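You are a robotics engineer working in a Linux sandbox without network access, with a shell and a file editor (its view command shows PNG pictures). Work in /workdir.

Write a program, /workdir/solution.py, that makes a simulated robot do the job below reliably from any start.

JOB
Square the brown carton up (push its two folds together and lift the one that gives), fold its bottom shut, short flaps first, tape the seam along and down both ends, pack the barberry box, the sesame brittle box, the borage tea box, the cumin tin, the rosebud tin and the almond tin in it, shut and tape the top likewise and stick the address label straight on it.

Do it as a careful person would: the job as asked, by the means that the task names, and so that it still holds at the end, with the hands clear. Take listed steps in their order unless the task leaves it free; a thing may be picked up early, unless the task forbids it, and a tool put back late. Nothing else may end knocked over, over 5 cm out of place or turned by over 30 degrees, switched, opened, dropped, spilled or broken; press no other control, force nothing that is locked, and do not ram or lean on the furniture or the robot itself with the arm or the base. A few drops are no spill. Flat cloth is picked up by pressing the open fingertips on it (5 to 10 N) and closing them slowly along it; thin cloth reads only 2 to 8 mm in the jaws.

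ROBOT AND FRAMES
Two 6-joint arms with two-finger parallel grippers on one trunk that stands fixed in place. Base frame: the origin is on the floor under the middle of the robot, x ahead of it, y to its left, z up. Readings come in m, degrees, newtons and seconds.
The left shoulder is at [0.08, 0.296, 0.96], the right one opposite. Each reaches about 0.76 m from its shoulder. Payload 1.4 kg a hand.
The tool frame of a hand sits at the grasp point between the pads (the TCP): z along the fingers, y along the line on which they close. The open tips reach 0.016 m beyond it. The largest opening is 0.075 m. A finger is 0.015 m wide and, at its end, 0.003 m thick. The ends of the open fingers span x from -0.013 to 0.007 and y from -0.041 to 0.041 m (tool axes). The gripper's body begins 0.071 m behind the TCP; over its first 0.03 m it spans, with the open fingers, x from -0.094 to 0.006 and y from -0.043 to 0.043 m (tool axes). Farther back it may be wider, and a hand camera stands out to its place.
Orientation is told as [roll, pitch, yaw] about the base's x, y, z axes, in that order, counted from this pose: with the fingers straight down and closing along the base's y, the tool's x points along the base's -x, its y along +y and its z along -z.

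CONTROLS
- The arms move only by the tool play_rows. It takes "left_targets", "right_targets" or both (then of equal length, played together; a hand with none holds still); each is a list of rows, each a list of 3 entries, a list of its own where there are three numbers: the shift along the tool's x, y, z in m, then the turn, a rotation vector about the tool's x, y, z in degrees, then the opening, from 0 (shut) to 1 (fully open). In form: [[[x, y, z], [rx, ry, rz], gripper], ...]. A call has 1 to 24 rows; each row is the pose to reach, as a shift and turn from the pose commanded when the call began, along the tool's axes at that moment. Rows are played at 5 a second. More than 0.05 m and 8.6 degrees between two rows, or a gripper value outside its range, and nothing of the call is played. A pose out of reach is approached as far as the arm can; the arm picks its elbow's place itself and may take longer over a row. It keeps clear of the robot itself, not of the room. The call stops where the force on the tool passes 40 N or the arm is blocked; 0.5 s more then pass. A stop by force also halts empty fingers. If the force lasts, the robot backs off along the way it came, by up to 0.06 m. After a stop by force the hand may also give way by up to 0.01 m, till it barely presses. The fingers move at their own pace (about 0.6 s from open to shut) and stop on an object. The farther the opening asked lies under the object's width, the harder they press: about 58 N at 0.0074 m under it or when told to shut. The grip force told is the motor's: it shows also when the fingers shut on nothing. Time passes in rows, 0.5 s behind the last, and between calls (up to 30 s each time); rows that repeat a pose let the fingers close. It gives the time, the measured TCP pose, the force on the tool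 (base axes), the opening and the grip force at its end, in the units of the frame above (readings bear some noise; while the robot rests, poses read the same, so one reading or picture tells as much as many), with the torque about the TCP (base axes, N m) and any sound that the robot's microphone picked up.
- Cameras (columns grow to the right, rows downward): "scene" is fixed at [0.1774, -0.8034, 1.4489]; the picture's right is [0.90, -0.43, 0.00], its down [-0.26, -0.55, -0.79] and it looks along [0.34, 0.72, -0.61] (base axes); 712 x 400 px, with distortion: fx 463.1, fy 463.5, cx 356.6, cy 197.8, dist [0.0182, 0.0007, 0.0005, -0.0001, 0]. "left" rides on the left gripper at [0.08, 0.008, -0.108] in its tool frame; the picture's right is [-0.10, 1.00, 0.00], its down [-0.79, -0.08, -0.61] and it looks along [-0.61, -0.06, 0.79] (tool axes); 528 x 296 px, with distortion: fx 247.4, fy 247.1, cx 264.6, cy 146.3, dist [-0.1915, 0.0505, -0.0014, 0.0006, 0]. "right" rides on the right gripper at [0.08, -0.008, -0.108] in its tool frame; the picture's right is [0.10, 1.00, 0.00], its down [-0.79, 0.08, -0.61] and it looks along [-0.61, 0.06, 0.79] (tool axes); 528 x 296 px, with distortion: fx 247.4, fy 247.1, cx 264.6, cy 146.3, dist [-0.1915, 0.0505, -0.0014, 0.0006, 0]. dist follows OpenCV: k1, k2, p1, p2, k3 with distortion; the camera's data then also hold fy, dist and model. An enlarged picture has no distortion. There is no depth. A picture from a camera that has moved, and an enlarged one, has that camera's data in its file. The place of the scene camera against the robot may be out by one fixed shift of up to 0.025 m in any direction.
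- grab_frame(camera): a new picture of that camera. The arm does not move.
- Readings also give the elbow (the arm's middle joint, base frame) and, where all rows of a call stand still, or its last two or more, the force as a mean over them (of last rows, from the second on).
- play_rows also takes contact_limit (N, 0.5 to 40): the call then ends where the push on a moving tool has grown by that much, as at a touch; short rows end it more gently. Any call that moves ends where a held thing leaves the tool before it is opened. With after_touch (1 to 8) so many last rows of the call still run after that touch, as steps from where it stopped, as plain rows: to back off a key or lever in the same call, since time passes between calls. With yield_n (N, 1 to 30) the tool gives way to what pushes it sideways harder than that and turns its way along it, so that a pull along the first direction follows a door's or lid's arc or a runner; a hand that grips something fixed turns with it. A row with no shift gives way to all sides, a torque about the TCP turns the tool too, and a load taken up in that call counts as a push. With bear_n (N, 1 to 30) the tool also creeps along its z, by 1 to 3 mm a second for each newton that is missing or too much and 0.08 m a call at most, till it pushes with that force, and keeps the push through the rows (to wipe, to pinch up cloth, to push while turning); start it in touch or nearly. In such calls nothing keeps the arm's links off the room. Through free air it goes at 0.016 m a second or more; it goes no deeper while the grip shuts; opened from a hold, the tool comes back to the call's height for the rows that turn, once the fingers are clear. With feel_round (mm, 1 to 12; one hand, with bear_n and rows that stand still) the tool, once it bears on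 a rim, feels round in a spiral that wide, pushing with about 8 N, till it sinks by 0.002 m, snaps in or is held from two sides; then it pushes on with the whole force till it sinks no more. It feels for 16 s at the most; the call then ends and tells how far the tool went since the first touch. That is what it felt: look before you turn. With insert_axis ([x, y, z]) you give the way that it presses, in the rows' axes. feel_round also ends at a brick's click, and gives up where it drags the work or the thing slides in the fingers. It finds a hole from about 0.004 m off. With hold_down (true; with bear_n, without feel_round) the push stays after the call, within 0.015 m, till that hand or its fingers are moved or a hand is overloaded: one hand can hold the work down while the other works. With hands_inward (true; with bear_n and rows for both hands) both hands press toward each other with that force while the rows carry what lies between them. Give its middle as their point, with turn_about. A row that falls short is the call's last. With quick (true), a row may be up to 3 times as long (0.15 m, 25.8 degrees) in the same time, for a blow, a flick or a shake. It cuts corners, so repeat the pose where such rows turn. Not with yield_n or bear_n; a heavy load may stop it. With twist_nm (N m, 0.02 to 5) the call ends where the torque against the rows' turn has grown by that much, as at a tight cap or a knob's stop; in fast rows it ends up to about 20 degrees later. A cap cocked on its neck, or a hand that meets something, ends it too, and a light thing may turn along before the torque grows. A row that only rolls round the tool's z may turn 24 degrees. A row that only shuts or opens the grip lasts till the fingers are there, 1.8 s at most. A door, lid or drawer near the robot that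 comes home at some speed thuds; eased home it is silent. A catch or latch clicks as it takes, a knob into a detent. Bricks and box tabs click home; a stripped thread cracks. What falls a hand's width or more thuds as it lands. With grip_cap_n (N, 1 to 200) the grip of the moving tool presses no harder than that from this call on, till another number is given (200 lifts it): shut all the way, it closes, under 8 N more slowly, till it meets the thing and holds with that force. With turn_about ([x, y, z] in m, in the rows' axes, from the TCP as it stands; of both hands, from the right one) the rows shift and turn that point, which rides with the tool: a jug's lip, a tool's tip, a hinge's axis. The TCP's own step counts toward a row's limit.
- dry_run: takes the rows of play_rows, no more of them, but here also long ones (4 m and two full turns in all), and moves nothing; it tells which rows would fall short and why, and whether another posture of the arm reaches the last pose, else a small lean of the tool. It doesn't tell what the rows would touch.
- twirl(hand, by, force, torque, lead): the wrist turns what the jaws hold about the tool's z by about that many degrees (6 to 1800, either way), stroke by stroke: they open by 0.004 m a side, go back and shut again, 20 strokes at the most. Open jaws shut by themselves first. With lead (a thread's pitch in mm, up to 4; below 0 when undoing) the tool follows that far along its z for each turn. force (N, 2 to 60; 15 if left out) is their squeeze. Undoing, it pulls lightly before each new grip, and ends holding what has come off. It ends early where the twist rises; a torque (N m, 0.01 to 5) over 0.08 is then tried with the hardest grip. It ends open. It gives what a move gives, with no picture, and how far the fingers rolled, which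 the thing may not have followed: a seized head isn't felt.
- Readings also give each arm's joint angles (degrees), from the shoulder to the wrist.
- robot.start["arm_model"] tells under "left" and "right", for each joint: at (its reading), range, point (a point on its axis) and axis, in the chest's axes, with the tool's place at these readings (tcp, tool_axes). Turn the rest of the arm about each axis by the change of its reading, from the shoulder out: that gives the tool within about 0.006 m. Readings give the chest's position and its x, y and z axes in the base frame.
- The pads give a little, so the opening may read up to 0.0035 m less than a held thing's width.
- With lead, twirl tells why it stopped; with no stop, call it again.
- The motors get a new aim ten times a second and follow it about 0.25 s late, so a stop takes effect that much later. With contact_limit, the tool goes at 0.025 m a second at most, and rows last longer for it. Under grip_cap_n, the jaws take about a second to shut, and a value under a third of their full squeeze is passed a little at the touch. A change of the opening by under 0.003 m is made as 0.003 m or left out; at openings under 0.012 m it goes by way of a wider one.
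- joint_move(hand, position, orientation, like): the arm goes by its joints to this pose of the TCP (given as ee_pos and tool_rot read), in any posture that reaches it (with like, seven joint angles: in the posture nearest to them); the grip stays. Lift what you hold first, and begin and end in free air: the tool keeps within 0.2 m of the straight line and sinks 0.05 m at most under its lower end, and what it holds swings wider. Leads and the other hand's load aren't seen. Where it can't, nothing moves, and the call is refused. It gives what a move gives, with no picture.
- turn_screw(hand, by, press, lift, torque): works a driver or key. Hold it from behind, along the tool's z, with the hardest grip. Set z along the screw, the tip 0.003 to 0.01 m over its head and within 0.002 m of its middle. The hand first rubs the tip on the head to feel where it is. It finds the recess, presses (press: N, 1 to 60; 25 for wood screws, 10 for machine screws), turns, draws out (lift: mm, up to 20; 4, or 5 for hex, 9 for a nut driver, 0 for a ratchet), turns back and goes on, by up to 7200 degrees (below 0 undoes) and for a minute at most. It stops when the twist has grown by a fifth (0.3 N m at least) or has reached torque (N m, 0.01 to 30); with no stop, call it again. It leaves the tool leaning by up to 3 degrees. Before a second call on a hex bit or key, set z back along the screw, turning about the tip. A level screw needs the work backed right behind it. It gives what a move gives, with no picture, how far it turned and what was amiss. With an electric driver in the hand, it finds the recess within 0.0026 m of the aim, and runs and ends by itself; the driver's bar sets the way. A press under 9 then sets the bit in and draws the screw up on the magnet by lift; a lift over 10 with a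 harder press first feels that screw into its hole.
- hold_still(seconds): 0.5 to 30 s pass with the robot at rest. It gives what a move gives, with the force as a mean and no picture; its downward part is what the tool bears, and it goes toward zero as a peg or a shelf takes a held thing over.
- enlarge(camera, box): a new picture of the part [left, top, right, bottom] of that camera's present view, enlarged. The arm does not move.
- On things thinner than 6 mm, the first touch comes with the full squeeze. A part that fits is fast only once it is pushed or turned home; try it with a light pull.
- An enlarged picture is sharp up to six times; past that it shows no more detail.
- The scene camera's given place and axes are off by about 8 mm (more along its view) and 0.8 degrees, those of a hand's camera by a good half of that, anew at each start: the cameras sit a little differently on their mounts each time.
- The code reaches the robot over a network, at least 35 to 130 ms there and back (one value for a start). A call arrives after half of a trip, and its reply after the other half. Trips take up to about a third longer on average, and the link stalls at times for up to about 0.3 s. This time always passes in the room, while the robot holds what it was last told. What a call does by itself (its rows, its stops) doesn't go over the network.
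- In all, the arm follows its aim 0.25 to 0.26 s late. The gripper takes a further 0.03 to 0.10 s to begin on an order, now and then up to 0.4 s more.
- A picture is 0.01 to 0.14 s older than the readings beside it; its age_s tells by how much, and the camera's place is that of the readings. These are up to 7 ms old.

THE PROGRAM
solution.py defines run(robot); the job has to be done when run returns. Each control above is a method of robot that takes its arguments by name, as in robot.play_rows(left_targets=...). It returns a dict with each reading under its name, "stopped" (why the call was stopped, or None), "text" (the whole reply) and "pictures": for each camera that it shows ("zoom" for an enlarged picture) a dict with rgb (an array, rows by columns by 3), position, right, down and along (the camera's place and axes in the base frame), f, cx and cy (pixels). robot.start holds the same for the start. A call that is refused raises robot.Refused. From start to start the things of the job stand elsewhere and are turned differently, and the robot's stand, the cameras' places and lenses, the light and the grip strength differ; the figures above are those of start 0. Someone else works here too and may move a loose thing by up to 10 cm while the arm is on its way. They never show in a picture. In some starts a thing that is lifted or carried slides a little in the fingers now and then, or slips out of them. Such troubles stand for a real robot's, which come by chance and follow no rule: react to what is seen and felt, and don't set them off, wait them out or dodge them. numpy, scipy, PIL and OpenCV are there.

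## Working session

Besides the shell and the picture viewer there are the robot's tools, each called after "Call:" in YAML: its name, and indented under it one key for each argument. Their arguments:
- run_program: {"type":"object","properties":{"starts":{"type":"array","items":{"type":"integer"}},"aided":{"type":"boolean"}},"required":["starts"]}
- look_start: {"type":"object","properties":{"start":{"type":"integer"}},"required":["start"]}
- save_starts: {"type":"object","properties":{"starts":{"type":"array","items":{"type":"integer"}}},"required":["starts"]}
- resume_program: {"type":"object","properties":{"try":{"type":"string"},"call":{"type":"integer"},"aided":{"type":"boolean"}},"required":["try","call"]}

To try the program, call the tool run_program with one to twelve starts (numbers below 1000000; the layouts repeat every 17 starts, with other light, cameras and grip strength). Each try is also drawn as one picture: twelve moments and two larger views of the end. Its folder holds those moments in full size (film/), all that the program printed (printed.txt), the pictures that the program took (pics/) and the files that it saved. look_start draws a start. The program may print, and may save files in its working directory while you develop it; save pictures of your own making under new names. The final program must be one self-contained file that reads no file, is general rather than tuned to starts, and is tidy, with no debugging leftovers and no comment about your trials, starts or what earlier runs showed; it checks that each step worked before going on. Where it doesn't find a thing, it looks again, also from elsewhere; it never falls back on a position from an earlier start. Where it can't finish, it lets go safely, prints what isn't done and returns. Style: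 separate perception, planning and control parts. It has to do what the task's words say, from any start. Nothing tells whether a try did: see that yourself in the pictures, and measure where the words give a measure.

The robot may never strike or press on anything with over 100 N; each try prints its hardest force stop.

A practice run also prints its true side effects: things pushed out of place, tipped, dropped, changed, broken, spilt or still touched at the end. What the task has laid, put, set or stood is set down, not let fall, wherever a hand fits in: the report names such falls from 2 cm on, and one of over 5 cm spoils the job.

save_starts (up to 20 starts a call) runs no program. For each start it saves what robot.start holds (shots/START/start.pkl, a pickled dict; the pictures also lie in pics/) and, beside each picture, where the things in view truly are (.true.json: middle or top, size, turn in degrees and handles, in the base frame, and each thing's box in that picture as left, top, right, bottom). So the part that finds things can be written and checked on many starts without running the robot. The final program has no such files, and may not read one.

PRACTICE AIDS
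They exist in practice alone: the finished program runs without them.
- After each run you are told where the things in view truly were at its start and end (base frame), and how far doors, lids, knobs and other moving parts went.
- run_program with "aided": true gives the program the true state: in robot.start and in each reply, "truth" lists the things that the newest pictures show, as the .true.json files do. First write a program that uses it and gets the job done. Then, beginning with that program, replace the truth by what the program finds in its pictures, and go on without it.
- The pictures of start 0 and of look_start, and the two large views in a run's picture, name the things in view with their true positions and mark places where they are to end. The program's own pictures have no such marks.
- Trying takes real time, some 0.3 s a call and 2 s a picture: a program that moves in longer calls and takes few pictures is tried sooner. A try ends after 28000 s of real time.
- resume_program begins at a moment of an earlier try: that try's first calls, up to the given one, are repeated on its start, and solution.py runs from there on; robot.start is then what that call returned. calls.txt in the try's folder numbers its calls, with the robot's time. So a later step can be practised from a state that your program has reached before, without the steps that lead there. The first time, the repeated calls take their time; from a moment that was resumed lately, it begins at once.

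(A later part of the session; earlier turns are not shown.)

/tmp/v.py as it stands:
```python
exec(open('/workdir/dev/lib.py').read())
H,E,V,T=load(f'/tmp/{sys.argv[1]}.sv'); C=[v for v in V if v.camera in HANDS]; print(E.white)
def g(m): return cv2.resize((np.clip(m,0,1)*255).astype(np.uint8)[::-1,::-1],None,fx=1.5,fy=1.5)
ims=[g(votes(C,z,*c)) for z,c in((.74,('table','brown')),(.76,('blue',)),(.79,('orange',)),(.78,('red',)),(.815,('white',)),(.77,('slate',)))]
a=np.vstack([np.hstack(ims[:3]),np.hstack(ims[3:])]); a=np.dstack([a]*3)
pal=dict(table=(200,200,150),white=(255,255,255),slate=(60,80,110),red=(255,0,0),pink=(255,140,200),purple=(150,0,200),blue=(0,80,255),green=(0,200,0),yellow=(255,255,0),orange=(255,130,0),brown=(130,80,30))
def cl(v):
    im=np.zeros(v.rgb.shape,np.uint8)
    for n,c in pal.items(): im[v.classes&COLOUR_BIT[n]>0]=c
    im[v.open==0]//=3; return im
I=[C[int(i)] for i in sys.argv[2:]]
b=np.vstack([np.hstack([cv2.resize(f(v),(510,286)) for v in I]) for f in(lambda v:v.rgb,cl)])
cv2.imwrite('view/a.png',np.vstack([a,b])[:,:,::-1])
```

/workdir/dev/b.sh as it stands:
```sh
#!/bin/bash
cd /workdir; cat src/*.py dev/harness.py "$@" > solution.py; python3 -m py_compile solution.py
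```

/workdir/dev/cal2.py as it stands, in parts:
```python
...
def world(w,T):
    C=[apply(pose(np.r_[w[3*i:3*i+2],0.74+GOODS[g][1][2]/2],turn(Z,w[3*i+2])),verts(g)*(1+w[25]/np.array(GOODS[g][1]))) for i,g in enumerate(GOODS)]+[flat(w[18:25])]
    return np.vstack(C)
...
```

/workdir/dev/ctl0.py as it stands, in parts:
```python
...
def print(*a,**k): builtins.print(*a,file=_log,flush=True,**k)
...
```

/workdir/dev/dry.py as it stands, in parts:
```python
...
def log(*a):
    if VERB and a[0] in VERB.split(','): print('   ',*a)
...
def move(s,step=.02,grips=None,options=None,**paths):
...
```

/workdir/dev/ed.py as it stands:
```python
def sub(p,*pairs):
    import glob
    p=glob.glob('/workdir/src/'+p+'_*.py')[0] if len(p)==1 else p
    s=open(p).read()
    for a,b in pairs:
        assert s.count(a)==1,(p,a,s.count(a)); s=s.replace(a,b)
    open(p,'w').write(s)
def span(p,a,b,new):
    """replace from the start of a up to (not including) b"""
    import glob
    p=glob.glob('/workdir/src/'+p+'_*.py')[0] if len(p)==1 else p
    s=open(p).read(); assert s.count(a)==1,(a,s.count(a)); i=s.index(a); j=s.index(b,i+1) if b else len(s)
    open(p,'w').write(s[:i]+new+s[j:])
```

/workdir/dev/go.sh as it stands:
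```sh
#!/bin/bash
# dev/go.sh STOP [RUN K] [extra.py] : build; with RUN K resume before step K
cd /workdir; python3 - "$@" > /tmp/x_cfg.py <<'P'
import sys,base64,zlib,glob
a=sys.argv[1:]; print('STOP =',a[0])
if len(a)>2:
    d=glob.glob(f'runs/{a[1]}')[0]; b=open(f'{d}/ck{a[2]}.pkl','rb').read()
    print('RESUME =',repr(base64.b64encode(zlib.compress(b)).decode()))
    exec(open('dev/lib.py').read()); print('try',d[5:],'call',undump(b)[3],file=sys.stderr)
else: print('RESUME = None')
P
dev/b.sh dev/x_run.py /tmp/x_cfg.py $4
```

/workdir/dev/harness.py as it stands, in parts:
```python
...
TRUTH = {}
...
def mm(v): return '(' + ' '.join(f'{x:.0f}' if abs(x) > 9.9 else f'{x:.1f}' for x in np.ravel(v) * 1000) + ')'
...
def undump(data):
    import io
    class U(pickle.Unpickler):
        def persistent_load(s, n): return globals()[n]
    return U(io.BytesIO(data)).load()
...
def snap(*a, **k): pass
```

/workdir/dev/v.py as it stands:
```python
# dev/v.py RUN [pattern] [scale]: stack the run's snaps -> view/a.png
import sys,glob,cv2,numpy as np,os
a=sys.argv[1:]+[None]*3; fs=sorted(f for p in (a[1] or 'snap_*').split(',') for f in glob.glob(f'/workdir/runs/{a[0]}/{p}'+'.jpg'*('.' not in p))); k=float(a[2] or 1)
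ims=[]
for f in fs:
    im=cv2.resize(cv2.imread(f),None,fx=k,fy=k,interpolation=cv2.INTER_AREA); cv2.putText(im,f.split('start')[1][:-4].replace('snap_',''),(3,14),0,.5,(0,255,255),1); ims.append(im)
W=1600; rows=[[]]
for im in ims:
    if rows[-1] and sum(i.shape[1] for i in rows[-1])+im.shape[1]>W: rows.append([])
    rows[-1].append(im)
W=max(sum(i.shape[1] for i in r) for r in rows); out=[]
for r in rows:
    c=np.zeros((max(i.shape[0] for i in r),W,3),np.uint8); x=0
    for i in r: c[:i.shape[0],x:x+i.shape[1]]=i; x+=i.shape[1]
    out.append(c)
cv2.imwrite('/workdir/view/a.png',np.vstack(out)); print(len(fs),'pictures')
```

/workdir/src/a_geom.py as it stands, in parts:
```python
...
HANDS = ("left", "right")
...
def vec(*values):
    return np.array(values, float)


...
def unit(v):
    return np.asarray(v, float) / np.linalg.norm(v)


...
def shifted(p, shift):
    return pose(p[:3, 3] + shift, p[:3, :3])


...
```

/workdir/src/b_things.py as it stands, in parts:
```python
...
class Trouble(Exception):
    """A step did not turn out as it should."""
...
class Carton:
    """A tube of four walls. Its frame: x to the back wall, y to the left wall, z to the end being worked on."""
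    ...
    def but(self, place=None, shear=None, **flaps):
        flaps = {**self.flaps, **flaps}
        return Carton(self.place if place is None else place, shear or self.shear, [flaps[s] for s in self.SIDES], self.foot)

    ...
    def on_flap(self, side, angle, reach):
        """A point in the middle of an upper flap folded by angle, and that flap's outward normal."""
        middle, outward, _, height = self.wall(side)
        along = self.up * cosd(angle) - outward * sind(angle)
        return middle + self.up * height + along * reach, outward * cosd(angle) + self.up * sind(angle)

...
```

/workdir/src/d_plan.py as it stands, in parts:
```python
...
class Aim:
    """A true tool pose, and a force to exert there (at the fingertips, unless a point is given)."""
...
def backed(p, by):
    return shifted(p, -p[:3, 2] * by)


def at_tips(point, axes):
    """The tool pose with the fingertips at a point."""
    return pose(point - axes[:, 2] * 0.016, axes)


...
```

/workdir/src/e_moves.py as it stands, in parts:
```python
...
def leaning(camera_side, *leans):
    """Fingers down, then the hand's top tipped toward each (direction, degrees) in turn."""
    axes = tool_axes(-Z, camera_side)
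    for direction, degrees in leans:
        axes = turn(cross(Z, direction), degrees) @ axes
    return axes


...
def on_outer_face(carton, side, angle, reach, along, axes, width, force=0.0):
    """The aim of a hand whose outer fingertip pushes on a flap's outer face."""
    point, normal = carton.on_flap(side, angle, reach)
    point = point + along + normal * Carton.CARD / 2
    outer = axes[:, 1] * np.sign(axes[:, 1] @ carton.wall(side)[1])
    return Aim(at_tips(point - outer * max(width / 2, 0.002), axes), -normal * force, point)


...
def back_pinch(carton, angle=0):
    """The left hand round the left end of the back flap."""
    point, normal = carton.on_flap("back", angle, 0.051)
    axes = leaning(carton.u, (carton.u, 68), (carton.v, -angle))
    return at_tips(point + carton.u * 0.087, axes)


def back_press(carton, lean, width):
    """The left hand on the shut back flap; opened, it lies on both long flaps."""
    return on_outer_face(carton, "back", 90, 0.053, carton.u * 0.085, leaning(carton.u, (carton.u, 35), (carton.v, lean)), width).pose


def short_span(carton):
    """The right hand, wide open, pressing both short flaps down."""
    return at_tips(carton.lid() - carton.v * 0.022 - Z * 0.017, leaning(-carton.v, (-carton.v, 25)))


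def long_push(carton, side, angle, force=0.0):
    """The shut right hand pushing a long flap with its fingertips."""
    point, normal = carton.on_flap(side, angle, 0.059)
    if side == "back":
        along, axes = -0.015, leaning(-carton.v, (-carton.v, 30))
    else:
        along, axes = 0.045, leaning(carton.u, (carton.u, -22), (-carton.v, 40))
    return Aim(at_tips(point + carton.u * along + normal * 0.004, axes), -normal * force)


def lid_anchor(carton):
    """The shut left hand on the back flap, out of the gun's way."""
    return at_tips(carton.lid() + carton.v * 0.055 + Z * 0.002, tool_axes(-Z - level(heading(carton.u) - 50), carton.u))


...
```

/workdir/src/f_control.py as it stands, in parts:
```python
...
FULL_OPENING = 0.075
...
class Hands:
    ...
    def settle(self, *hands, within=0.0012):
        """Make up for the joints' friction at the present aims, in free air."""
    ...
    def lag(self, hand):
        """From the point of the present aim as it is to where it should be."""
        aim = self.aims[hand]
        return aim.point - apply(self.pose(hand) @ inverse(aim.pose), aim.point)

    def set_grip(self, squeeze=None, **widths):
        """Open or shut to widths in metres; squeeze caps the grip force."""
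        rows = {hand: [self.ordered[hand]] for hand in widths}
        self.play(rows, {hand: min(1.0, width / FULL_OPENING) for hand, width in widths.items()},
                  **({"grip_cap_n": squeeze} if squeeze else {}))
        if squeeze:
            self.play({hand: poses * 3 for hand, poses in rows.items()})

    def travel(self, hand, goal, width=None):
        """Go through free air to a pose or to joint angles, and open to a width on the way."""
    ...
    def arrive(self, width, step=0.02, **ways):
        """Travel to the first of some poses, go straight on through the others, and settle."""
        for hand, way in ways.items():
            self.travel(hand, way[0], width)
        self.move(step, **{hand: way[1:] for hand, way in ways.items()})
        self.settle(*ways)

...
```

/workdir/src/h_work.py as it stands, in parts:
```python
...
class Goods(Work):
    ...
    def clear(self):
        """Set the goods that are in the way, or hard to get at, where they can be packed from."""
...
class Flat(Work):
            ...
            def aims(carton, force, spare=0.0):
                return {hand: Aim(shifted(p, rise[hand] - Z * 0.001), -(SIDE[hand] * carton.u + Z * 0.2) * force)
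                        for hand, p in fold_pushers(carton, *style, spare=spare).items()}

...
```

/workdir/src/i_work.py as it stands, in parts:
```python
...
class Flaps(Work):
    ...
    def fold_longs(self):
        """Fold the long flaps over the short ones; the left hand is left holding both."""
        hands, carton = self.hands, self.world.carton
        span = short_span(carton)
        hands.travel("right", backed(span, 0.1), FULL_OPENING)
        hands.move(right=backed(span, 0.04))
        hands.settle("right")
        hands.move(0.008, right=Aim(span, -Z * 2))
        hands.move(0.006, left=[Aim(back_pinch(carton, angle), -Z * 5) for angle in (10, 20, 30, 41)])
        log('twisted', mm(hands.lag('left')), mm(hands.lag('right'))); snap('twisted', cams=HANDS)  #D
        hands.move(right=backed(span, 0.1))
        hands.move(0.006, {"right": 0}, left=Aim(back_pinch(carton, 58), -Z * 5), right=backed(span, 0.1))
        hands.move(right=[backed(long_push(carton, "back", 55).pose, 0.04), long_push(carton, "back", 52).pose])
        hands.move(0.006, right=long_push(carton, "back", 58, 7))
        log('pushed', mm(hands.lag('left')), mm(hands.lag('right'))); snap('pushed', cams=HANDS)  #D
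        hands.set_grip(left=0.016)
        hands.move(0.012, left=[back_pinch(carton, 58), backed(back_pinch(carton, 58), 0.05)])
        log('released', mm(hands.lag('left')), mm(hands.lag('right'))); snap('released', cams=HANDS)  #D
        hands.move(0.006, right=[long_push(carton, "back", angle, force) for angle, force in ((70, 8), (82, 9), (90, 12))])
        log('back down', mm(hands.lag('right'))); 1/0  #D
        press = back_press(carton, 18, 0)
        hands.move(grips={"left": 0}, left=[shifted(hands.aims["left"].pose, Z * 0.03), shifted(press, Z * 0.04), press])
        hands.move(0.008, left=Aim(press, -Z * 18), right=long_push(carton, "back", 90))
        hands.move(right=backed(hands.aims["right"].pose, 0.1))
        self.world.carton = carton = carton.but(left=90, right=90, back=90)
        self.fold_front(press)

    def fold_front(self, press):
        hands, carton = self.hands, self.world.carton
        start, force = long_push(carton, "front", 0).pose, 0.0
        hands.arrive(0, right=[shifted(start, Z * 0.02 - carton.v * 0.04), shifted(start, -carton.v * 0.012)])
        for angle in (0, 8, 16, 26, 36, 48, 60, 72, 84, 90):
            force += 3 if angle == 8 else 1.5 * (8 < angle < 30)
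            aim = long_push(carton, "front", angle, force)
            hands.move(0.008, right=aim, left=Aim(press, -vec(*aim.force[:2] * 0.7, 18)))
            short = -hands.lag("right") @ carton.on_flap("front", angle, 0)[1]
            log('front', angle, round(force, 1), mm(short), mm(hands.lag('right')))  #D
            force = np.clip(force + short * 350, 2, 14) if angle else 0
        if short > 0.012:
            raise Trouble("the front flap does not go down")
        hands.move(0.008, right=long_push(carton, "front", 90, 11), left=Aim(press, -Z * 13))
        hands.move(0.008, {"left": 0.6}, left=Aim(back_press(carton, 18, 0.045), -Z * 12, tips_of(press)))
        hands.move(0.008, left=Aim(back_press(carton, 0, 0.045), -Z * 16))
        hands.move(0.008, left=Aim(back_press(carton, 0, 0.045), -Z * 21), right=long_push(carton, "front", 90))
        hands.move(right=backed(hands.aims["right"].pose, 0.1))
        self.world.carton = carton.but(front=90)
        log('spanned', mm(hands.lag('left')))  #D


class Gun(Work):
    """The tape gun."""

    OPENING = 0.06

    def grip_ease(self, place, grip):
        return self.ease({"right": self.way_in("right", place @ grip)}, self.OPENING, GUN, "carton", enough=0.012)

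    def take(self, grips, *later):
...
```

```bash
cd /workdir && ls runs/071_start13; python3 dev/v.py '071*' 'snap_*' 0.8
```

```text
calls.txt
fail.pkl
film
film.png
log.txt
pics
printed.txt
snap_0273_twisted.jpg
snap_0280_pushed.jpg
snap_0285_released.jpg
snap_0289_fail.jpg
solution.py
4 pictures
```

View /workdir/view/a.png

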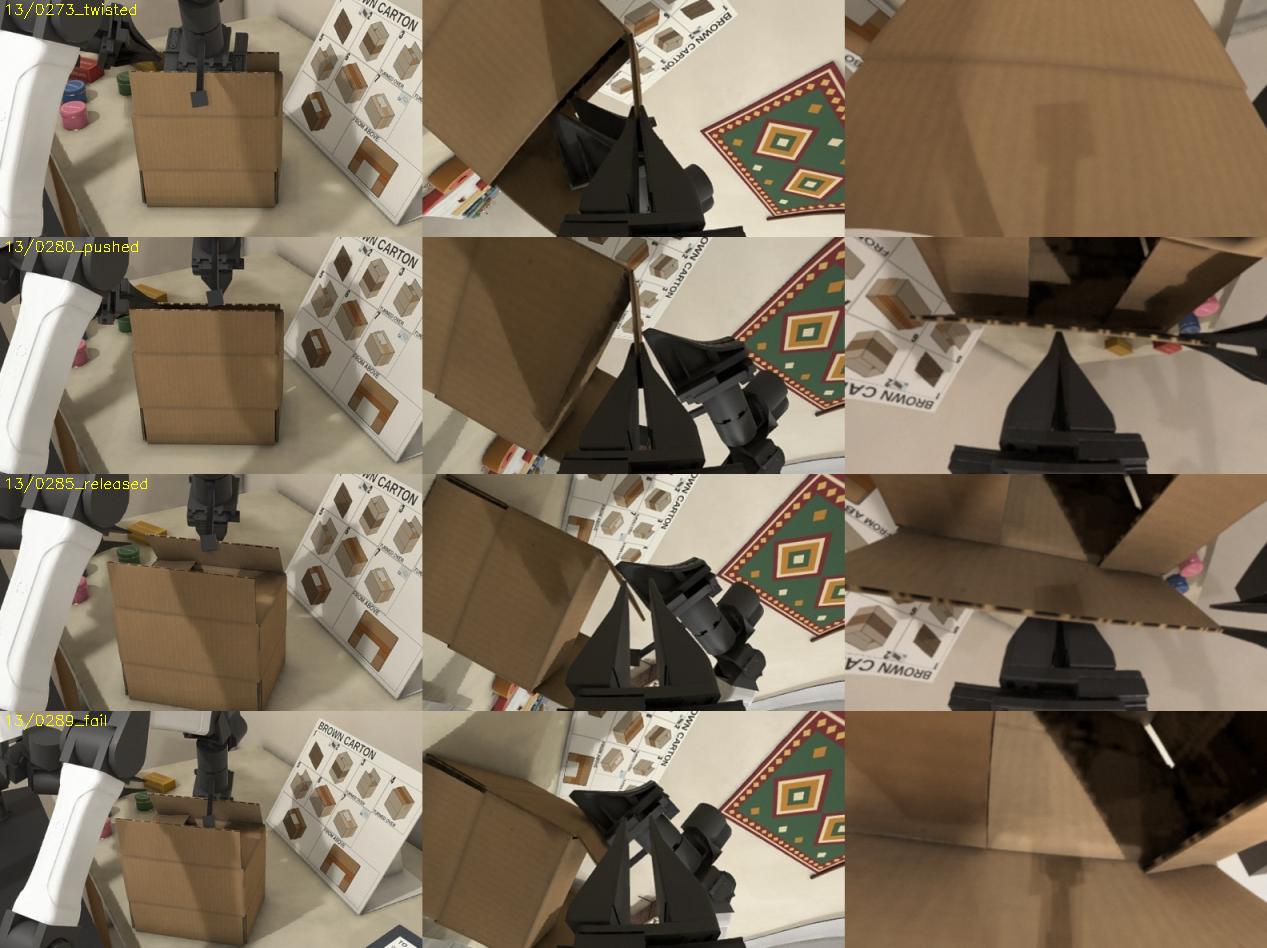

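```bash
cd /workdir && cat dev/l.sh dev/dry2.sh && cat > /tmp/e.py <<'E'
exec(open('dev/ed.py').read())
span('i','        hands.move(0.006, {"right": 0}, left=Aim(back_pinch(carton, 58)','        press = back_press(carton, 18, 0)','''        hands.move(0.006, {"right": 0}, left=[Aim(back_pinch(carton, angle), -Z * 5) for angle in (55, 70)], right=backed(span, 0.1))
        hands.move(right=[backed(long_push(carton, "back", 66).pose, 0.04), long_push(carton, "back", 66).pose])
        hands.move(0.006, left=back_pinch(carton, 70), right=long_push(carton, "back", 70, 8))
        log('pushed', mm(hands.lag('left')), mm(hands.lag('right'))); snap('pushed', cams=HANDS)  #D
        hands.set_grip(left=0.012)
        hands.move(0.012, left=backed(back_pinch(carton, 70), 0.05))
        log('released', mm(hands.lag('left')), mm(hands.lag('right'))); snap('released', cams=HANDS)  #D
        hands.move(0.006, right=[long_push(carton, "back", angle, force) for angle, force in ((80, 9), (90, 12))])
        log('back down', mm(hands.lag('right'))); snap('down', cams=HANDS)  #D
''')
sub('e',('''    return Aim(at_tips(point + carton.u * along + normal * 0.004, axes), -normal * force)''','''    way = unit(normal + Z * 2) if side == "back" else normal
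    return Aim(at_tips(point + carton.u * along + normal * 0.004, axes), -way * force)'''))
sub('i',("        log('spanned', mm(hands.lag('left')))  #D","        log('spanned', mm(hands.lag('left'))); snap('spanned', cams=HANDS)  #D"),
("        hands.move(0.008, right=long_push(carton, \"front\", 90, 11), left","        snap('front', cams=HANDS)  #D\n        hands.move(0.008, right=long_push(carton, \"front\", 90, 11), left"))
E
python3 /tmp/e.py; sed -n '/def fold_longs/,/def fold_front/p' src/i_work.py; python3 dev/dry.py 0 7 13 2>&1 | tail -8; dev/go.sh 7 '070*' 6
```

```text
#!/bin/bash
cd /workdir; d=${1:-$(ls runs | tail -1)}; for f in runs/$d*/log.txt; do [ -n "$1" ] && echo "--- $f"; grep -Ev "${V:-^$}" $f | tail -${N:-80} | cut -c1-${C:-180}; done
#!/bin/bash
cd /workdir; export OMP_NUM_THREADS=1 OPENBLAS_NUM_THREADS=1
python3 dev/dry.py $1 $2 0 1 2 3 4 5 6 7 8 > /tmp/d1.txt 2>&1 &
python3 dev/dry.py $1 $2 9 10 11 12 13 14 15 16 > /tmp/d2.txt 2>&1; wait; cat /tmp/d1.txt /tmp/d2.txt | cut -c1-420
    def fold_longs(self):
        """Fold the long flaps over the short ones; the left hand is left holding both."""
        hands, carton = self.hands, self.world.carton
        span = short_span(carton)
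        hands.travel("right", backed(span, 0.1), FULL_OPENING)
        hands.move(right=backed(span, 0.04))
        hands.settle("right")
        hands.move(0.008, right=Aim(span, -Z * 2))
        hands.move(0.006, left=[Aim(back_pinch(carton, angle), -Z * 5) for angle in (10, 20, 30, 41)])
        log('twisted', mm(hands.lag('left')), mm(hands.lag('right'))); snap('twisted', cams=HANDS)  #D
        hands.move(right=backed(span, 0.1))
        hands.move(0.006, {"right": 0}, left=[Aim(back_pinch(carton, angle), -Z * 5) for angle in (55, 70)], right=backed(span, 0.1))
        hands.move(right=[backed(long_push(carton, "back", 66).pose, 0.04), long_push(carton, "back", 66).pose])
        hands.move(0.006, left=back_pinch(carton, 70), right=long_push(carton, "back", 70, 8))
        log('pushed', mm(hands.lag('left')), mm(hands.lag('right'))); snap('pushed', cams=HANDS)  #D
        hands.set_grip(left=0.012)
        hands.move(0.012, left=backed(back_pinch(carton, 70), 0.05))
        log('released', mm(hands.lag('left')), mm(hands.lag('right'))); snap('released', cams=HANDS)  #D
        hands.move(0.006, right=[long_push(carton, "back", angle, force) for angle, force in ((80, 9), (90, 12))])
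        log('back down', mm(hands.lag('right'))); snap('down', cams=HANDS)  #D
        press = back_press(carton, 18, 0)
        hands.move(grips={"left": 0}, left=[shifted(hands.aims["left"].pose, Z * 0.03), shifted(press, Z * 0.04), press])
        hands.move(0.008, left=Aim(press, -Z * 18), right=long_push(carton, "back", 90))
        hands.move(right=backed(hands.aims["right"].pose, 0.1))
        self.world.carton = carton = carton.but(left=90, right=90, back=90)
        self.fold_front(press)

    def fold_front(self, press):
Traceback (most recent call last):
  File "/workdir/dev/dry.py", line 46, in <module>
    H,E=load(f'dev/w{n}.pkl' if a==1 else f'/tmp/dry{n}_{a}.pkl')[:2]; W=H.world; H.calls=0; out=[]; T=time.time()
        ~~~~^^^^^^^^^^^^^^^^^^^^^^^^^^^^^^^^^^^^^^^^^^^^^^^^^^^^^
  File "<string>", line 6, in load
IndexError: list index out of rangetry 070_start13 call 263
```

```bash
cd /workdir && cat dev/dry.py; python3 dev/dry.py 1 7 13 2>&1 | tail -8
```

```text
# offline kinematic rehearsal: python3 dev/dry.py FROM TO layouts...
exec(open('dev/lib.py').read())
import traceback
VERB=os.environ.get('V')
def log(*a):
    if VERB and a[0] in VERB.split(','): print('   ',*a)
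WARN=[]
def caller():
    f=[x for x in traceback.extract_stack() if 'work.py' in x.filename or 'job.py' in x.filename]
    return '>'.join(f'{x.name}:{x.lineno}' for x in f[-2:])
def play(s,rows,grips=None,**o):
    s.grip.update(grips or {}); s.calls+=1
    for h in rows:
        s.ordered[h]=rows[h][-1]; arm=s.arms[h]; q=arm.reading(s.aims[h].pose,s.loads(h,s.aims[h])); s.angles[h]=q; s.sense[h]*=0
        s.reply[h+'_grip_width']=s.held[h] and s.reply[h+'_grip_width'] or s.grip[h]*.075
Hands.play=play
_order=Hands.order
def order(s,h,aim):
    try: return _order(s,h,aim)
    except Trouble as e: raise Trouble(f'{e} q={np.round(s.arms[h].joints(aim.pose)[0])} m={s.arms[h].joints(aim.pose)[1]:.0f} p={np.round(aim.pose[:3,3],2)} from {np.round(s.joints(h))}')
Hands.order=order
_move=Hands.move
def move(s,step=.02,grips=None,options=None,**paths):
    P={h:[s.aims[h].pose]+[(a.pose if isinstance(a,Aim) else a) for a in (w if isinstance(w,list) else [w])] for h,w in paths.items()}
    n=max(map(len,P.values())); P={h:w+w[-1:]*(n-len(w)) for h,w in P.items()}; O=Obstacles(s.world.solids('carton')[1:]); res={}
    for k in range(n-1):
      for t in(.5,1):
        B={h:s.balls(h) for h in HANDS}
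        for h in P:
            q,m=s.arms[h].joints(blend(P[h][k],P[h][k+1],t)); B[h]=arm_balls(s.arms[h],q,s.width(h),s.held[h] and s.held[h].balls)
            O=Obstacles(s.world.solids('carton',*[n for n,p in s.world.places.items() if n!=LABEL and gap(p,s.aims[h].pose)[0]<(.3 if n==GUN and 'put' in caller()+'put'*('pick' in caller()) else .11 if 'put' in caller() or 'pick' in caller() else 0)]+[LABEL]*('stick' in caller()))[1:])
            for key,v,lim in(('reach',m,2),('body',BODY_OBSTACLES.distance(B[h][:-LINK_BALLS])*1e3,5),('things',O.distance(B[h])*1e3,4)):
                if v<lim: res[h[0]+key]=min(res.get(h[0]+key,99),round(v))
        d=balls_apart(*B.values())*1e3
        if d<10: res['arms']=min(res.get('arms',99),round(d))
    if res: WARN.append((caller(),res))
    _move(s,step,grips,options,**paths)
Hands.move=move
Hands.settle=lambda s,*a,**k:None
def hold(s,what,t,sq,*hs):
    for h in hs: s.reply[h+'_grip_width']=t; s.grip[h]=0
Hands.take_hold=hold; Hands.check_hold=lambda *a:None
Eyes.view=Eyes.scene_at=lambda *a,**k:None; Eyes.spot=lambda *a:True; Eyes.fit_carton=lambda *a:None
a,b=int(sys.argv[1]),int(sys.argv[2]); ims=[]
for n in map(int,sys.argv[3:] or range(17)):
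    H,E=load(f'dev/w{n}.pkl' if a==1 else f'/tmp/dry{n}_{a}.pkl')[:2]; W=H.world; H.calls=0; out=[]; T=time.time()
    if a==1: W.packed=[]; W.gun_home=W.places[GUN]
    for k,(name,step) in list(enumerate(steps_of(H,E)))[a:b]:
        WARN.clear(); t=time.time()
        try: step()
        except Trouble as e: out.append(f'  FAIL {k} {name}: {e} @'+'>'.join(f'{x.name}:{x.lineno}' for x in traceback.extract_tb(e.__traceback__)[1:])); break
        finally:
            d={}
            for c,r in WARN:
                for key,v in r.items(): d[c,key]=min(v,d.get((c,key),99))
            if d: out.append(f'  {k}: '+'; '.join(f'{c} {key} {v}' for (c,key),v in d.items()))
            if time.time()-t>15: out.append(f'  {k} took {time.time()-t:.0f}')
        dump((H,E),f'/tmp/dry{n}_{k+1}.pkl')
    print(n,f'{time.time()-T:.0f}s calls',H.calls,*out,sep='\n' if 0 else ' ',flush=True); ims.append(topmap(W,text=str(n),k=230))
sheet(ims,4)
13 10s calls 179   FAIL 3 square the carton: the carton does not open @square:288
```

Call:
resume_program:
  try: "070_start13"
  call: 263
  aided: true

```text
start 13: the program ran to its end; ended at 535 s after 47 calls; force stops 0; side effects: pc carton back bottom is still touched; pc carton front bottom is still touched; picture: runs/072_start13/film.png
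truly, at the start (base frame, m): brown carton middle [0.398, 0.084, 0.742], turned -90.0 degrees; barberry box middle [0.627, 0.404, 0.758], turned -34.0 degrees; brown carton inside top [0.353, 0.084, 0.818], turned -90.0 degrees; sesame brittle box middle [0.387, 0.292, 0.755], turned 38.0 degrees; borage tea box middle [0.587, 0.266, 0.76], turned -62.0 degrees; cumin tin middle [0.424, 0.397, 0.759], turned -56.0 degrees; rosebud tin middle [0.282, 0.316, 0.76], turned 137.0 degrees; almond tin middle [0.305, 0.409, 0.76], turned -60.0 degrees; address label middle [0.558, -0.449, 0.815], turned -81.0 degrees; brown carton back bottom flap middle [0.308, -0.065, 0.751], turned to 0.0 degrees (shut 90.0, open 0.0); brown carton right bottom flap middle [0.311, -0.1, 0.744], turned to -0.0 degrees (shut 90.0, open 0.0); brown carton front bottom flap middle [0.309, 0.085, 0.742], turned to 0.0 degrees (shut 90.0, open 0.0); brown carton left bottom flap middle [0.313, 0.12, 0.748], turned to 0.0 degrees (shut 90.0, open 0.0); brown carton back wall middle [0.397, -0.066, 0.751], turned to 178.0 degrees (shut 90.0, open 0.0); brown carton right wall middle [0.396, -0.101, 0.744], turned to 2.0 degrees (shut 90.0, open 0.0); brown carton left wall middle [0.398, 0.119, 0.748], turned to 2.0 degrees (shut 90.0, open 0.0)
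truly, at the end (base frame, m): brown carton middle [0.33, -0.08, 0.931], turned -37.0 degrees; barberry box middle [0.355, 0.523, 0.758], turned -54.0 degrees; brown carton inside top [0.377, -0.017, 0.89], turned -37.0 degrees; sesame brittle box middle [0.504, 0.5, 0.755], turned 114.0 degrees; borage tea box middle [0.587, 0.266, 0.76], turned -62.0 degrees; rosebud tin middle [0.282, 0.316, 0.76], turned 137.0 degrees; almond tin middle [0.305, 0.409, 0.76], turned -60.0 degrees; address label middle [0.558, -0.449, 0.815], turned -81.0 degrees; brown carton left bottom flap middle [0.324, 0.029, 0.895], turned to 82.5 degrees (shut 90.0, open 0.0); brown carton front bottom flap middle [0.336, -0.073, 0.976], turned to -118.9 degrees (shut 90.0, open 0.0); brown carton back bottom flap middle [0.418, 0.026, 0.864], turned to 37.6 degrees (shut 90.0, open 0.0); brown carton left wall middle [0.268, 0.018, 0.866], turned to 87.4 degrees (shut 90.0, open 0.0); brown carton right bottom flap middle [0.441, -0.061, 0.89], turned to 88.4 degrees (shut 90.0, open 0.0); brown carton back wall middle [0.385, -0.018, 0.801], turned to 92.6 degrees (shut 90.0, open 0.0); brown carton right wall middle [0.447, -0.116, 0.866], turned to 87.4 degrees (shut 90.0, open 0.0); brown carton left top flap middle [0.226, -0.041, 0.821], turned to 2.3 degrees (shut 90.0, open 0.0)
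truly, parts that move: brown carton back bottom flap turns from 90 (shut) to 0 (open) degrees: 0 at the start, -7.2 to 69.7 on the way, 37.6 at the end; brown carton right bottom flap turns from 90 (shut) to 0 (open) degrees: -0 at the start, -0 to 101.4 on the way, 88.4 at the end; brown carton front bottom flap turns from 90 (shut) to 0 (open) degrees: 0 at the start, -118.9 to 0 on the way, -118.9 at the end; brown carton left bottom flap turns from 90 (shut) to 0 (open) degrees: 0 at the start, 0 to 101.1 on the way, 82.5 at the end; brown carton back wall turns from 90 (shut) to 0 (open) degrees: 178 at the start, 90.8 to 178 on the way, 92.6 at the end; brown carton right wall turns from 90 (shut) to 0 (open) degrees: 2 at the start, 2 to 89.1 on the way, 87.4 at the end; brown carton left wall turns from 90 (shut) to 0 (open) degrees: 2 at the start, 2 to 89.2 on the way, 87.4 at the end; brown carton left top flap turns from 90 (shut) to 0 (open) degrees: -1.3 at the start, -1.3 to 2.3 on the way, 2.3 at the end
```

```bash
cd /workdir && dev/l.sh; python3 dev/v.py '072*' 'snap_*' 0.6
```

```text
[263] == 6 fold the long bottom flaps t=477
[270] twisted (1.6 -0.4 -2.5) (4.2 4.6 -2.3)
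[277] pushed (1.3 1.7 -0.3) (-5.2 -5.7 1.0)
[282] released (0.3 8.8 1.8) (11 3.9 16)
[286] back down (8.4 -2.1 -1.0)
[298] front 0 0.0 (-0.6) (-4.4 1.9 7.3)
[299] front 8 3 (-1.2) (2.1 -0.6 13)
[300] front 16 4.1 (-1.8) (3.8 0.7 15)
[301] front 26 5.0 (-4.7) (7.0 0.6 19)
[302] front 36 3.3 (-3.9) (9.9 2.8 17)
[303] front 48 2.0 (-3.5) (13 3.2 13)
[304] front 60 2.0 (-2.0) (16 3.3 8.8)
[305] front 72 2.0 (1.8) (17 3.5 2.0)
[306] front 84 2.6 (7.9) (17 2.5 -6.8)
[307] front 90 5.4 (12) (16 -0.1 -12)
[307] FAIL 6 Trouble('the front flap does not go down') fold_longs:2216>fold_front:2230
5 pictures
```

View /workdir/view/a.png

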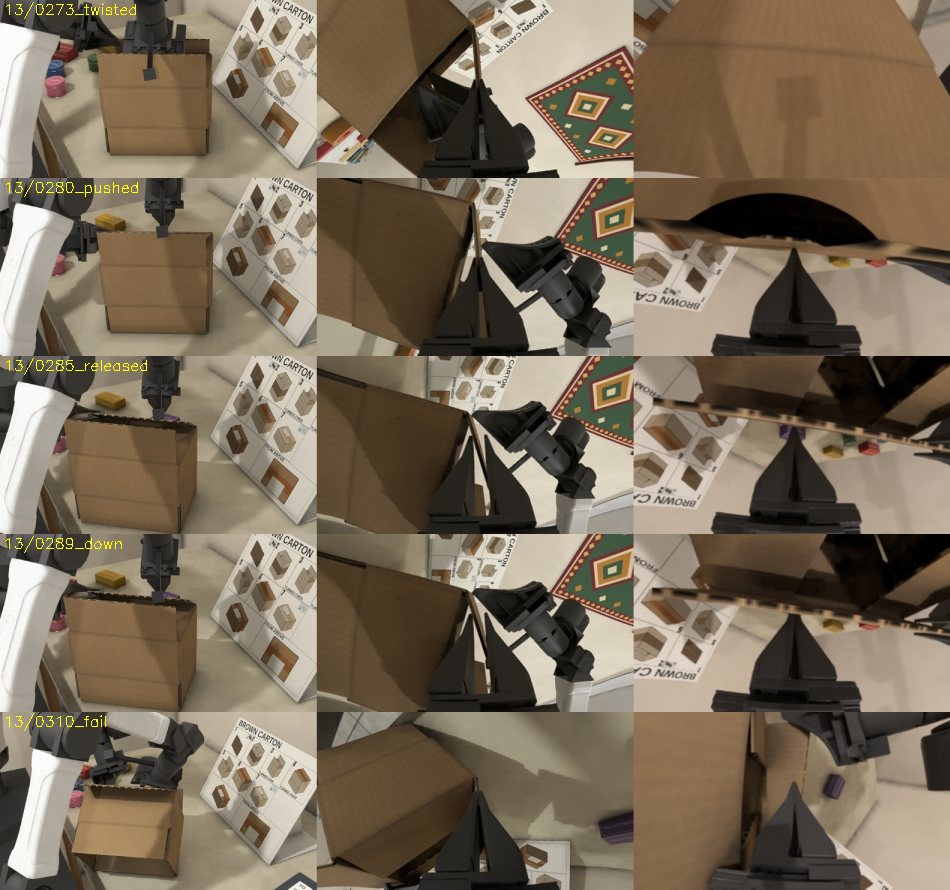

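```bash
cd /workdir && python3 - <<'E'
exec(open('dev/lib.py').read())
import glob
f=sorted(glob.glob('runs/070_start13/fit_*.pkl'))[-1]
d=undump(open(f,'rb').read())
for k,v in d[4].items():
    if 'carton' in k: print(k, {a:(np.round(b,3).tolist() if not isinstance(b,(str,dict)) else b) for a,b in v.items() if a not in('name','box')})
E
```

```text
brown carton left top flap {'centre': [0.35, 0.057, 0.782], 'handles': [[0.349, 0.058, 0.752]], 'moves': 'turns', 'axis': [-0.55, -0.84, 0.0], 'pivot': [0.35, 0.057, 0.82], 'now': -1.3, 'shut_open': [90.0, 0.0]}
brown carton left wall {'centre': [0.351, 0.057, 0.867], 'moves': 'turns', 'axis': [0.0, 0.0, 1.0], 'pivot': [0.393, 0.119, 0.867], 'now': 87.4, 'shut_open': [90.0, 0.0]}
brown carton left bottom flap {'centre': [0.382, 0.036, 0.92], 'handles': [[0.42, 0.04, 0.924]], 'moves': 'turns', 'axis': [0.55, 0.84, 0.0], 'pivot': [0.351, 0.057, 0.914], 'now': 81.0, 'shut_open': [90.0, 0.0]}
brown carton front bottom flap {'centre': [0.405, -0.065, 0.956], 'handles': [[0.374, -0.047, 0.985]], 'moves': 'turns', 'axis': [-0.86, 0.51, 0.0], 'pivot': [0.405, -0.065, 0.917], 'now': -0.2, 'shut_open': [90.0, 0.0]}
brown carton back bottom flap {'centre': [0.489, 0.064, 0.956], 'handles': [[0.519, 0.045, 0.985]], 'moves': 'turns', 'axis': [0.86, -0.51, 0.0], 'pivot': [0.489, 0.064, 0.917], 'now': 0.2, 'shut_open': [90.0, 0.0]}
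brown carton back wall {'centre': [0.489, 0.064, 0.867], 'moves': 'turns', 'axis': [0.0, 0.0, 1.0], 'pivot': [0.582, 0.006, 0.866], 'now': 92.6, 'shut_open': [90.0, 0.0]}
brown carton right bottom flap {'centre': [0.511, -0.037, 0.906], 'handles': [[0.474, -0.041, 0.901]], 'moves': 'turns', 'axis': [-0.55, -0.84, 0.0], 'pivot': [0.543, -0.058, 0.913], 'now': 100.6, 'shut_open': [90.0, 0.0]}
brown carton right wall {'centre': [0.428, -0.112, 0.867], 'moves': 'turns', 'axis': [0.0, 0.0, 1.0], 'pivot': [0.352, -0.112, 0.867], 'now': 87.4, 'shut_open': [90.0, 0.0]}
brown carton back top flap {'centre': [0.488, 0.064, 0.778], 'handles': [[0.488, 0.064, 0.748]], 'moves': 'turns', 'axis': [-0.86, 0.51, 0.0], 'pivot': [0.489, 0.064, 0.816], 'now': 0.1, 'shut_open': [90.0, 0.0]}
brown carton inside {'top': [0.444, 0.001, 0.911], 'size': [0.208, 0.138], 'yaw': -31.0}
brown carton front top flap {'centre': [0.34, 0.099, 0.778], 'handles': [[0.341, 0.099, 0.748]], 'moves': 'turns', 'axis': [-0.03, -1.0, 0.0], 'pivot': [0.339, 0.099, 0.816], 'now': 1.0, 'shut_open': [90.0, 0.0]}
brown carton right top flap {'centre': [0.426, -0.111, 0.782], 'handles': [[0.426, -0.111, 0.752]], 'moves': 'turns', 'axis': [1.0, 0.02, 0.0], 'pivot': [0.426, -0.112, 0.82], 'now': 0.7, 'shut_open': [90.0, 0.0]}
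brown carton {'centre': [0.404, -0.065, 0.867], 'size': [0.22, 0.101, 0.004], 'yaw': -31.0, 'tilt': 90, 'foot_top_z': [0.816, 0.918]}
```

```bash
cd /workdir && cat >> dev/x_run.py <<'E'
TRACE = False
def state():
    t = TRUTH.get('brown carton')
    if not t: return ''
    i = TRUTH.get('brown carton inside', {}); s = ''
    for end in ('bottom', 'top'):
        s += ' ' + end[0] + ':' + ','.join(f"{TRUTH[k]['now']:.0f}" if k in TRUTH else '-' for k in (f'brown carton {x} {end} flap' for x in Carton.SIDES))
    return f"C{mm(i.get('top', t['centre']))} y{t['yaw']:.0f} t{t.get('tilt', 0)} sh{TRUTH.get('brown carton left wall', {}).get('now', 0):.0f}" + s
_play = Hands.play
def play(s, rows, *a, **k):
    try: _play(s, rows, *a, **k)
    finally:
        if TRACE:
            f = [x for x in traceback.extract_stack() if x.name not in ('play', 'move', 'set_grip', 'settle', 'travel', 'arrive', 'take_hold')][-1]
            old = dict(TRUTH); TRUTH.clear(); s.robot.grab_frame(camera='scene'); st = state(); TRUTH.update({**old, **TRUTH})
            log(f'  {f.name}:{f.lineno}', *[h[0].upper() + mm(s.lag(h)) for h in rows], st)
Hands.play = play
E
cat > /tmp/tr.py <<'E'
TRACE = True
E
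cat > /tmp/e.py <<'E'
exec(open('dev/ed.py').read())
sub('i',("        hands.move(0.012, left=backed(back_pinch(carton, 70), 0.05))\n","        for by in (0.01, 0.02, 0.035, 0.05):\n            hands.move(0.012, left=backed(back_pinch(carton, 70), by))\n"),
("snap('down', cams=HANDS)  #D","snap('down', cams=HANDS); 1/0  #D"))
E
python3 /tmp/e.py; dev/go.sh 7 '070*' 6 /tmp/tr.py
```

```text
try 070_start13 call 263
```

Call:
resume_program:
  try: "070_start13"
  call: 263
  aided: true

```text
start 13: the program ran to its end; ended at 510 s after 42 calls; force stops 0; side effects: pc carton back bottom is still touched; picture: runs/073_start13/film.png
truly, at the start (base frame, m): brown carton middle [0.398, 0.084, 0.742], turned -90.0 degrees; barberry box middle [0.627, 0.404, 0.758], turned -34.0 degrees; brown carton inside top [0.353, 0.084, 0.818], turned -90.0 degrees; sesame brittle box middle [0.387, 0.292, 0.755], turned 38.0 degrees; borage tea box middle [0.587, 0.266, 0.76], turned -62.0 degrees; cumin tin middle [0.424, 0.397, 0.759], turned -56.0 degrees; rosebud tin middle [0.282, 0.316, 0.76], turned 137.0 degrees; almond tin middle [0.305, 0.409, 0.76], turned -60.0 degrees; address label middle [0.558, -0.449, 0.815], turned -81.0 degrees; brown carton back bottom flap middle [0.308, -0.065, 0.751], turned to 0.0 degrees (shut 90.0, open 0.0); brown carton right bottom flap middle [0.311, -0.1, 0.744], turned to -0.0 degrees (shut 90.0, open 0.0); brown carton front bottom flap middle [0.309, 0.085, 0.742], turned to 0.0 degrees (shut 90.0, open 0.0); brown carton left bottom flap middle [0.313, 0.12, 0.748], turned to 0.0 degrees (shut 90.0, open 0.0); brown carton back wall middle [0.397, -0.066, 0.751], turned to 178.0 degrees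 (shut 90.0, open 0.0); brown carton right wall middle [0.396, -0.101, 0.744], turned to 2.0 degrees (shut 90.0, open 0.0); brown carton left wall middle [0.398, 0.119, 0.748], turned to 2.0 degrees (shut 90.0, open 0.0)
truly, at the end (base frame, m): brown carton middle [0.333, -0.086, 0.866], turned -37.0 degrees; barberry box middle [0.355, 0.523, 0.758], turned -54.0 degrees; brown carton inside top [0.378, -0.027, 0.914], turned -37.0 degrees; sesame brittle box middle [0.504, 0.5, 0.755], turned 114.0 degrees; borage tea box middle [0.587, 0.266, 0.76], turned -62.0 degrees; cumin tin middle [0.424, 0.397, 0.759], turned -56.0 degrees; rosebud tin middle [0.282, 0.316, 0.76], turned 137.0 degrees; almond tin middle [0.305, 0.409, 0.76], turned -60.0 degrees; address label middle [0.558, -0.449, 0.815], turned -81.0 degrees; brown carton back bottom flap middle [0.41, 0.005, 0.944], turned to 54.9 degrees (shut 90.0, open 0.0); brown carton left bottom flap middle [0.321, 0.014, 0.919], turned to 85.6 degrees (shut 90.0, open 0.0); brown carton back wall middle [0.431, 0.032, 0.873], turned to 92.6 degrees (shut 90.0, open 0.0); brown carton left wall middle [0.293, 0.04, 0.87], turned to 87.4 degrees (shut 90.0, open 0.0); brown carton right bottom flap middle [0.441, -0.072, 0.917], turned to 88.8 degrees (shut 90.0, open 0.0); brown carton right wall middle [0.472, -0.094, 0.87], turned to 87.4 degrees (shut 90.0, open 0.0); brown carton front bottom flap middle [0.331, -0.09, 0.955], turned to -0.9 degrees (shut 90.0, open 0.0)
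truly, parts that move: brown carton back bottom flap turns from 90 (shut) to 0 (open) degrees: 0 at the start, 0 to 69.7 on the way, 54.9 at the end; brown carton right bottom flap turns from 90 (shut) to 0 (open) degrees: -0 at the start, -0 to 101.5 on the way, 88.8 at the end; brown carton front bottom flap turns from 90 (shut) to 0 (open) degrees: 0 at the start, -0.9 to 0 on the way, -0.9 at the end; brown carton left bottom flap turns from 90 (shut) to 0 (open) degrees: 0 at the start, 0 to 101.8 on the way, 85.6 at the end; brown carton back wall turns from 90 (shut) to 0 (open) degrees: 178 at the start, 92.6 to 178 on the way, 92.6 at the end; brown carton right wall turns from 90 (shut) to 0 (open) degrees: 2 at the start, 2 to 87.4 on the way, 87.4 at the end; brown carton left wall turns from 90 (shut) to 0 (open) degrees: 2 at the start, 2 to 87.4 on the way, 87.4 at the end; brown carton left top flap turns from 90 (shut) to 0 (open) degrees: -1.3 at the start, -1.3 to -1.3 on the way, -1.3 at the end
```

```bash
cd /workdir && dev/l.sh
```

```text
[263] == 6 fold the long bottom flaps t=477
[265]   fold_longs:2195 R(0.7 -2.1 -3.2) C(444 1.0 911) y-31 t90 sh87 b:81,100,-0,0 t:-1,-,-,-
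[267]   fold_longs:2196 R(-0.1 0.7 -4.1) C(444 1.0 911) y-31 t90 sh87 b:81,100,-0,0 t:-,-,1,-
[269]   fold_longs:2197 R(0.2 0.9 1.2) C(444 1.0 911) y-31 t90 sh87 b:81,100,-0,0 t:-,-,1,-
[271]   fold_longs:2197 R(-1.3 1.3 1.7) C(444 1.0 911) y-31 t90 sh87 b:81,100,-0,0 t:-,-,1,-
[273]   fold_longs:2197 R(-0.4 -0.3 1.1) C(444 1.0 911) y-31 t90 sh87 b:81,100,-0,0 t:-,-,1,-
[275]   fold_longs:2198 R(4.5 4.2 -1.6) C(444 2.0 911) y-31 t90 sh87 b:102,102,-0,0 t:-,-,0,-
[277]   fold_longs:2199 L(2.0 0.9 -2.4) C(446 0.0 911) y-31 t90 sh87 b:102,101,-0,39 t:-,-,0,-
[277] twisted (2.0 0.9 -2.4) (3.9 3.5 -1.7)
[282]   fold_longs:2201 R(0.1 -3.2 5.8) C(447 0.0 911) y-31 t90 sh87 b:101,101,-1,39 t:-1,-,-,-
[284]   fold_longs:2202 L(0.4 0.8 -1.7) R(1.5 -3.3 1.0) C(448 -1.0 911) y-31 t90 sh87 b:87,89,-1,69 t:-1,-,-,-
[286]   fold_longs:2203 R(0.3 -1.4 -4.1) C(448 -1.0 911) y-31 t90 sh87 b:87,89,-1,69 t:-1,-,-,-
[288]   fold_longs:2204 L(1.4 1.9 0.0) R(-5.6 -8.7 2.2) C(447 -2.0 911) y-32 t90 sh87 b:88,89,-1,70 t:-1,-,-,-
[288] pushed (1.4 1.9 0.0) (-5.6 -8.7 2.2)
[293]   fold_longs:2206 L(1.8 3.5 0.7) C(383 -93 866) y-35 t90 sh87 b:86,89,-1,59 t:-1,-,-,-1
[295]   fold_longs:2208 L(0.4 6.3 2.2) C(419 -32 911) y-36 t90 sh87 b:86,89,-1,58 t:-1,-,-,-
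[297]   fold_longs:2208 L(-0.4 6.3 3.1) C(409 -30 911) y-36 t90 sh87 b:86,89,-1,58 t:-1,-,-,-
[299]   fold_longs:2208 L(0.0 7.2 2.4) C(394 -28 912) y-36 t89 sh87 b:86,89,-1,57 t:-,-,-,-
[302]   fold_longs:2208 L(0.0 0.2 -0.2) C(378 -27 914) y-37 t87 sh87 b:86,89,-1,55 t:-,-,-,-
[302] FAIL 6 Trouble('a move ended early (stopped in row 2 (left hand): the held thing left the tool; the commanded pose is now the measured one)') fold_longs:2208>move:1465>play:2
```

```bash
cd /workdir && cat > /tmp/e.py <<'E'
exec(open('dev/ed.py').read())
span('i','    def fold_longs(self):','class Gun(Work)','''    def fold_longs(self):
        """Fold the long flaps over the short ones; the left hand is left holding both."""
        hands, carton = self.hands, self.world.carton
        span = short_span(carton)
        hands.travel("right", backed(span, 0.1), FULL_OPENING)
        hands.move(right=backed(span, 0.04))
        hands.settle("right")
        hands.move(0.008, right=Aim(span, -Z * 2))
        hands.move(0.006, left=[Aim(back_pinch(carton, angle), -Z * 5) for angle in (10, 20, 30, 41)])
        hands.move(right=backed(span, 0.1))
        hands.move(0.008, left=[Aim(back_pinch(carton, angle), -Z * 5) for angle in (55, 70, 58, 47)])
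        self.world.carton = carton = carton.but(left=88, right=88, back=47)
        self.fold_front()
        self.fold_back()
        self.world.carton = carton.but(left=90, right=90, front=90, back=90)

    def fold_front(self):
        """With the left hand holding the back flap, push the front flap flat and keep it so."""
        hands, carton = self.hands, self.world.carton
        start, anchor, force = front_push(carton, 0).pose, hands.aims["left"].pose, 0.0
        hands.arrive(0, right=[shifted(start, Z * 0.02 - carton.v * 0.04), shifted(start, -carton.v * 0.012)])
        for angle in (0, 8, 16, 26, 36, 48, 60, 72, 84, 90):
            force += 3 if angle == 8 else 1.5 * (8 < angle < 30)
            aim = front_push(carton, angle, force)
            hands.move(0.008, right=aim, left=Aim(anchor, -vec(*aim.force[:2] * 0.7, 5)))
            short = -hands.lag("right") @ carton.on_flap("front", angle, 0)[1]
            log('front', angle, round(force, 1), mm(short), mm(hands.lag('right')))  #D
            force = np.clip(force + short * 350, 2, 14) if angle else 0
        if short > 0.012:
            raise Trouble("the front flap does not go down")
        hands.move(0.008, right=front_push(carton, 90, 13), left=back_pinch(carton, 40))
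        snap('front', cams=HANDS)  #D

    def fold_back(self):
        """The left hand lets the back flap go, presses it flat, and takes the front flap over."""
        hands, carton = self.hands, self.world.carton
        hands.set_grip(left=0.02)
        clear, start = backed(back_pinch(carton, 40), 0.045), back_push(carton, 30).pose
        hands.move(0.012, left=clear)
        hands.move(grips={"left": SPAN / FULL_OPENING}, left=[shifted(clear, Z * 0.04), shifted(start, Z * 0.04), start])
        hands.move(0.008, left=[back_push(carton, angle, force) for angle, force in ((40, 0), (55, 4), (70, 8), (82, 9), (90, 10))])
        snap('back', cams=HANDS)  #D
        hands.move(0.008, left=Aim(back_push(carton, 90).pose, -Z * 21), right=front_push(carton, 90))
        hands.move(right=backed(hands.aims["right"].pose, 0.1))
        log('spanned', mm(hands.lag('left'))); snap('spanned', cams=HANDS)  #D


''')
span('e','def back_press(','def short_span','''def back_push(carton, angle, force=0.0):
    """The open left hand pushing the back flap; when that is flat, the hand lies on both long flaps."""
    return on_outer_face(carton, "back", angle, 0.053, carton.u * 0.085, leaning(carton.u, (carton.u, 35)), SPAN, force)


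''')
span('e','def long_push(','def lid_anchor','''def front_push(carton, angle, force=0.0):
    """The shut right hand pushing the front flap with its fingertips."""
    point, normal = carton.on_flap("front", angle, 0.059)
    return Aim(at_tips(point + carton.u * 0.045 + normal * 0.004, leaning(carton.u, (carton.u, -22), (-carton.v, 40))), -normal * force)


''')
sub('e',('# Flaps\n','# Flaps\n\nSPAN = 0.045\n\n'))
E
python3 /tmp/e.py; cat > /tmp/dd.py <<'E'
E
grep -n "does not open" -B12 src/h_work.py | head -40
```

```text
276-
277-    def square(self):
278-        """The right fold gives only to a push on its very crease: the fingertip's height is corrected by each failure."""
279-        higher = 0.0
280-        for _ in range(6):
281-            self.slide()
282-            correction = self.push_folds(higher)
283-            higher += correction
284-            if not correction:
285-                self.look(doubt=15)
286-                if self.world.carton.shear > 35:
287-                    return
288:        raise Trouble("the carton does not open")
```

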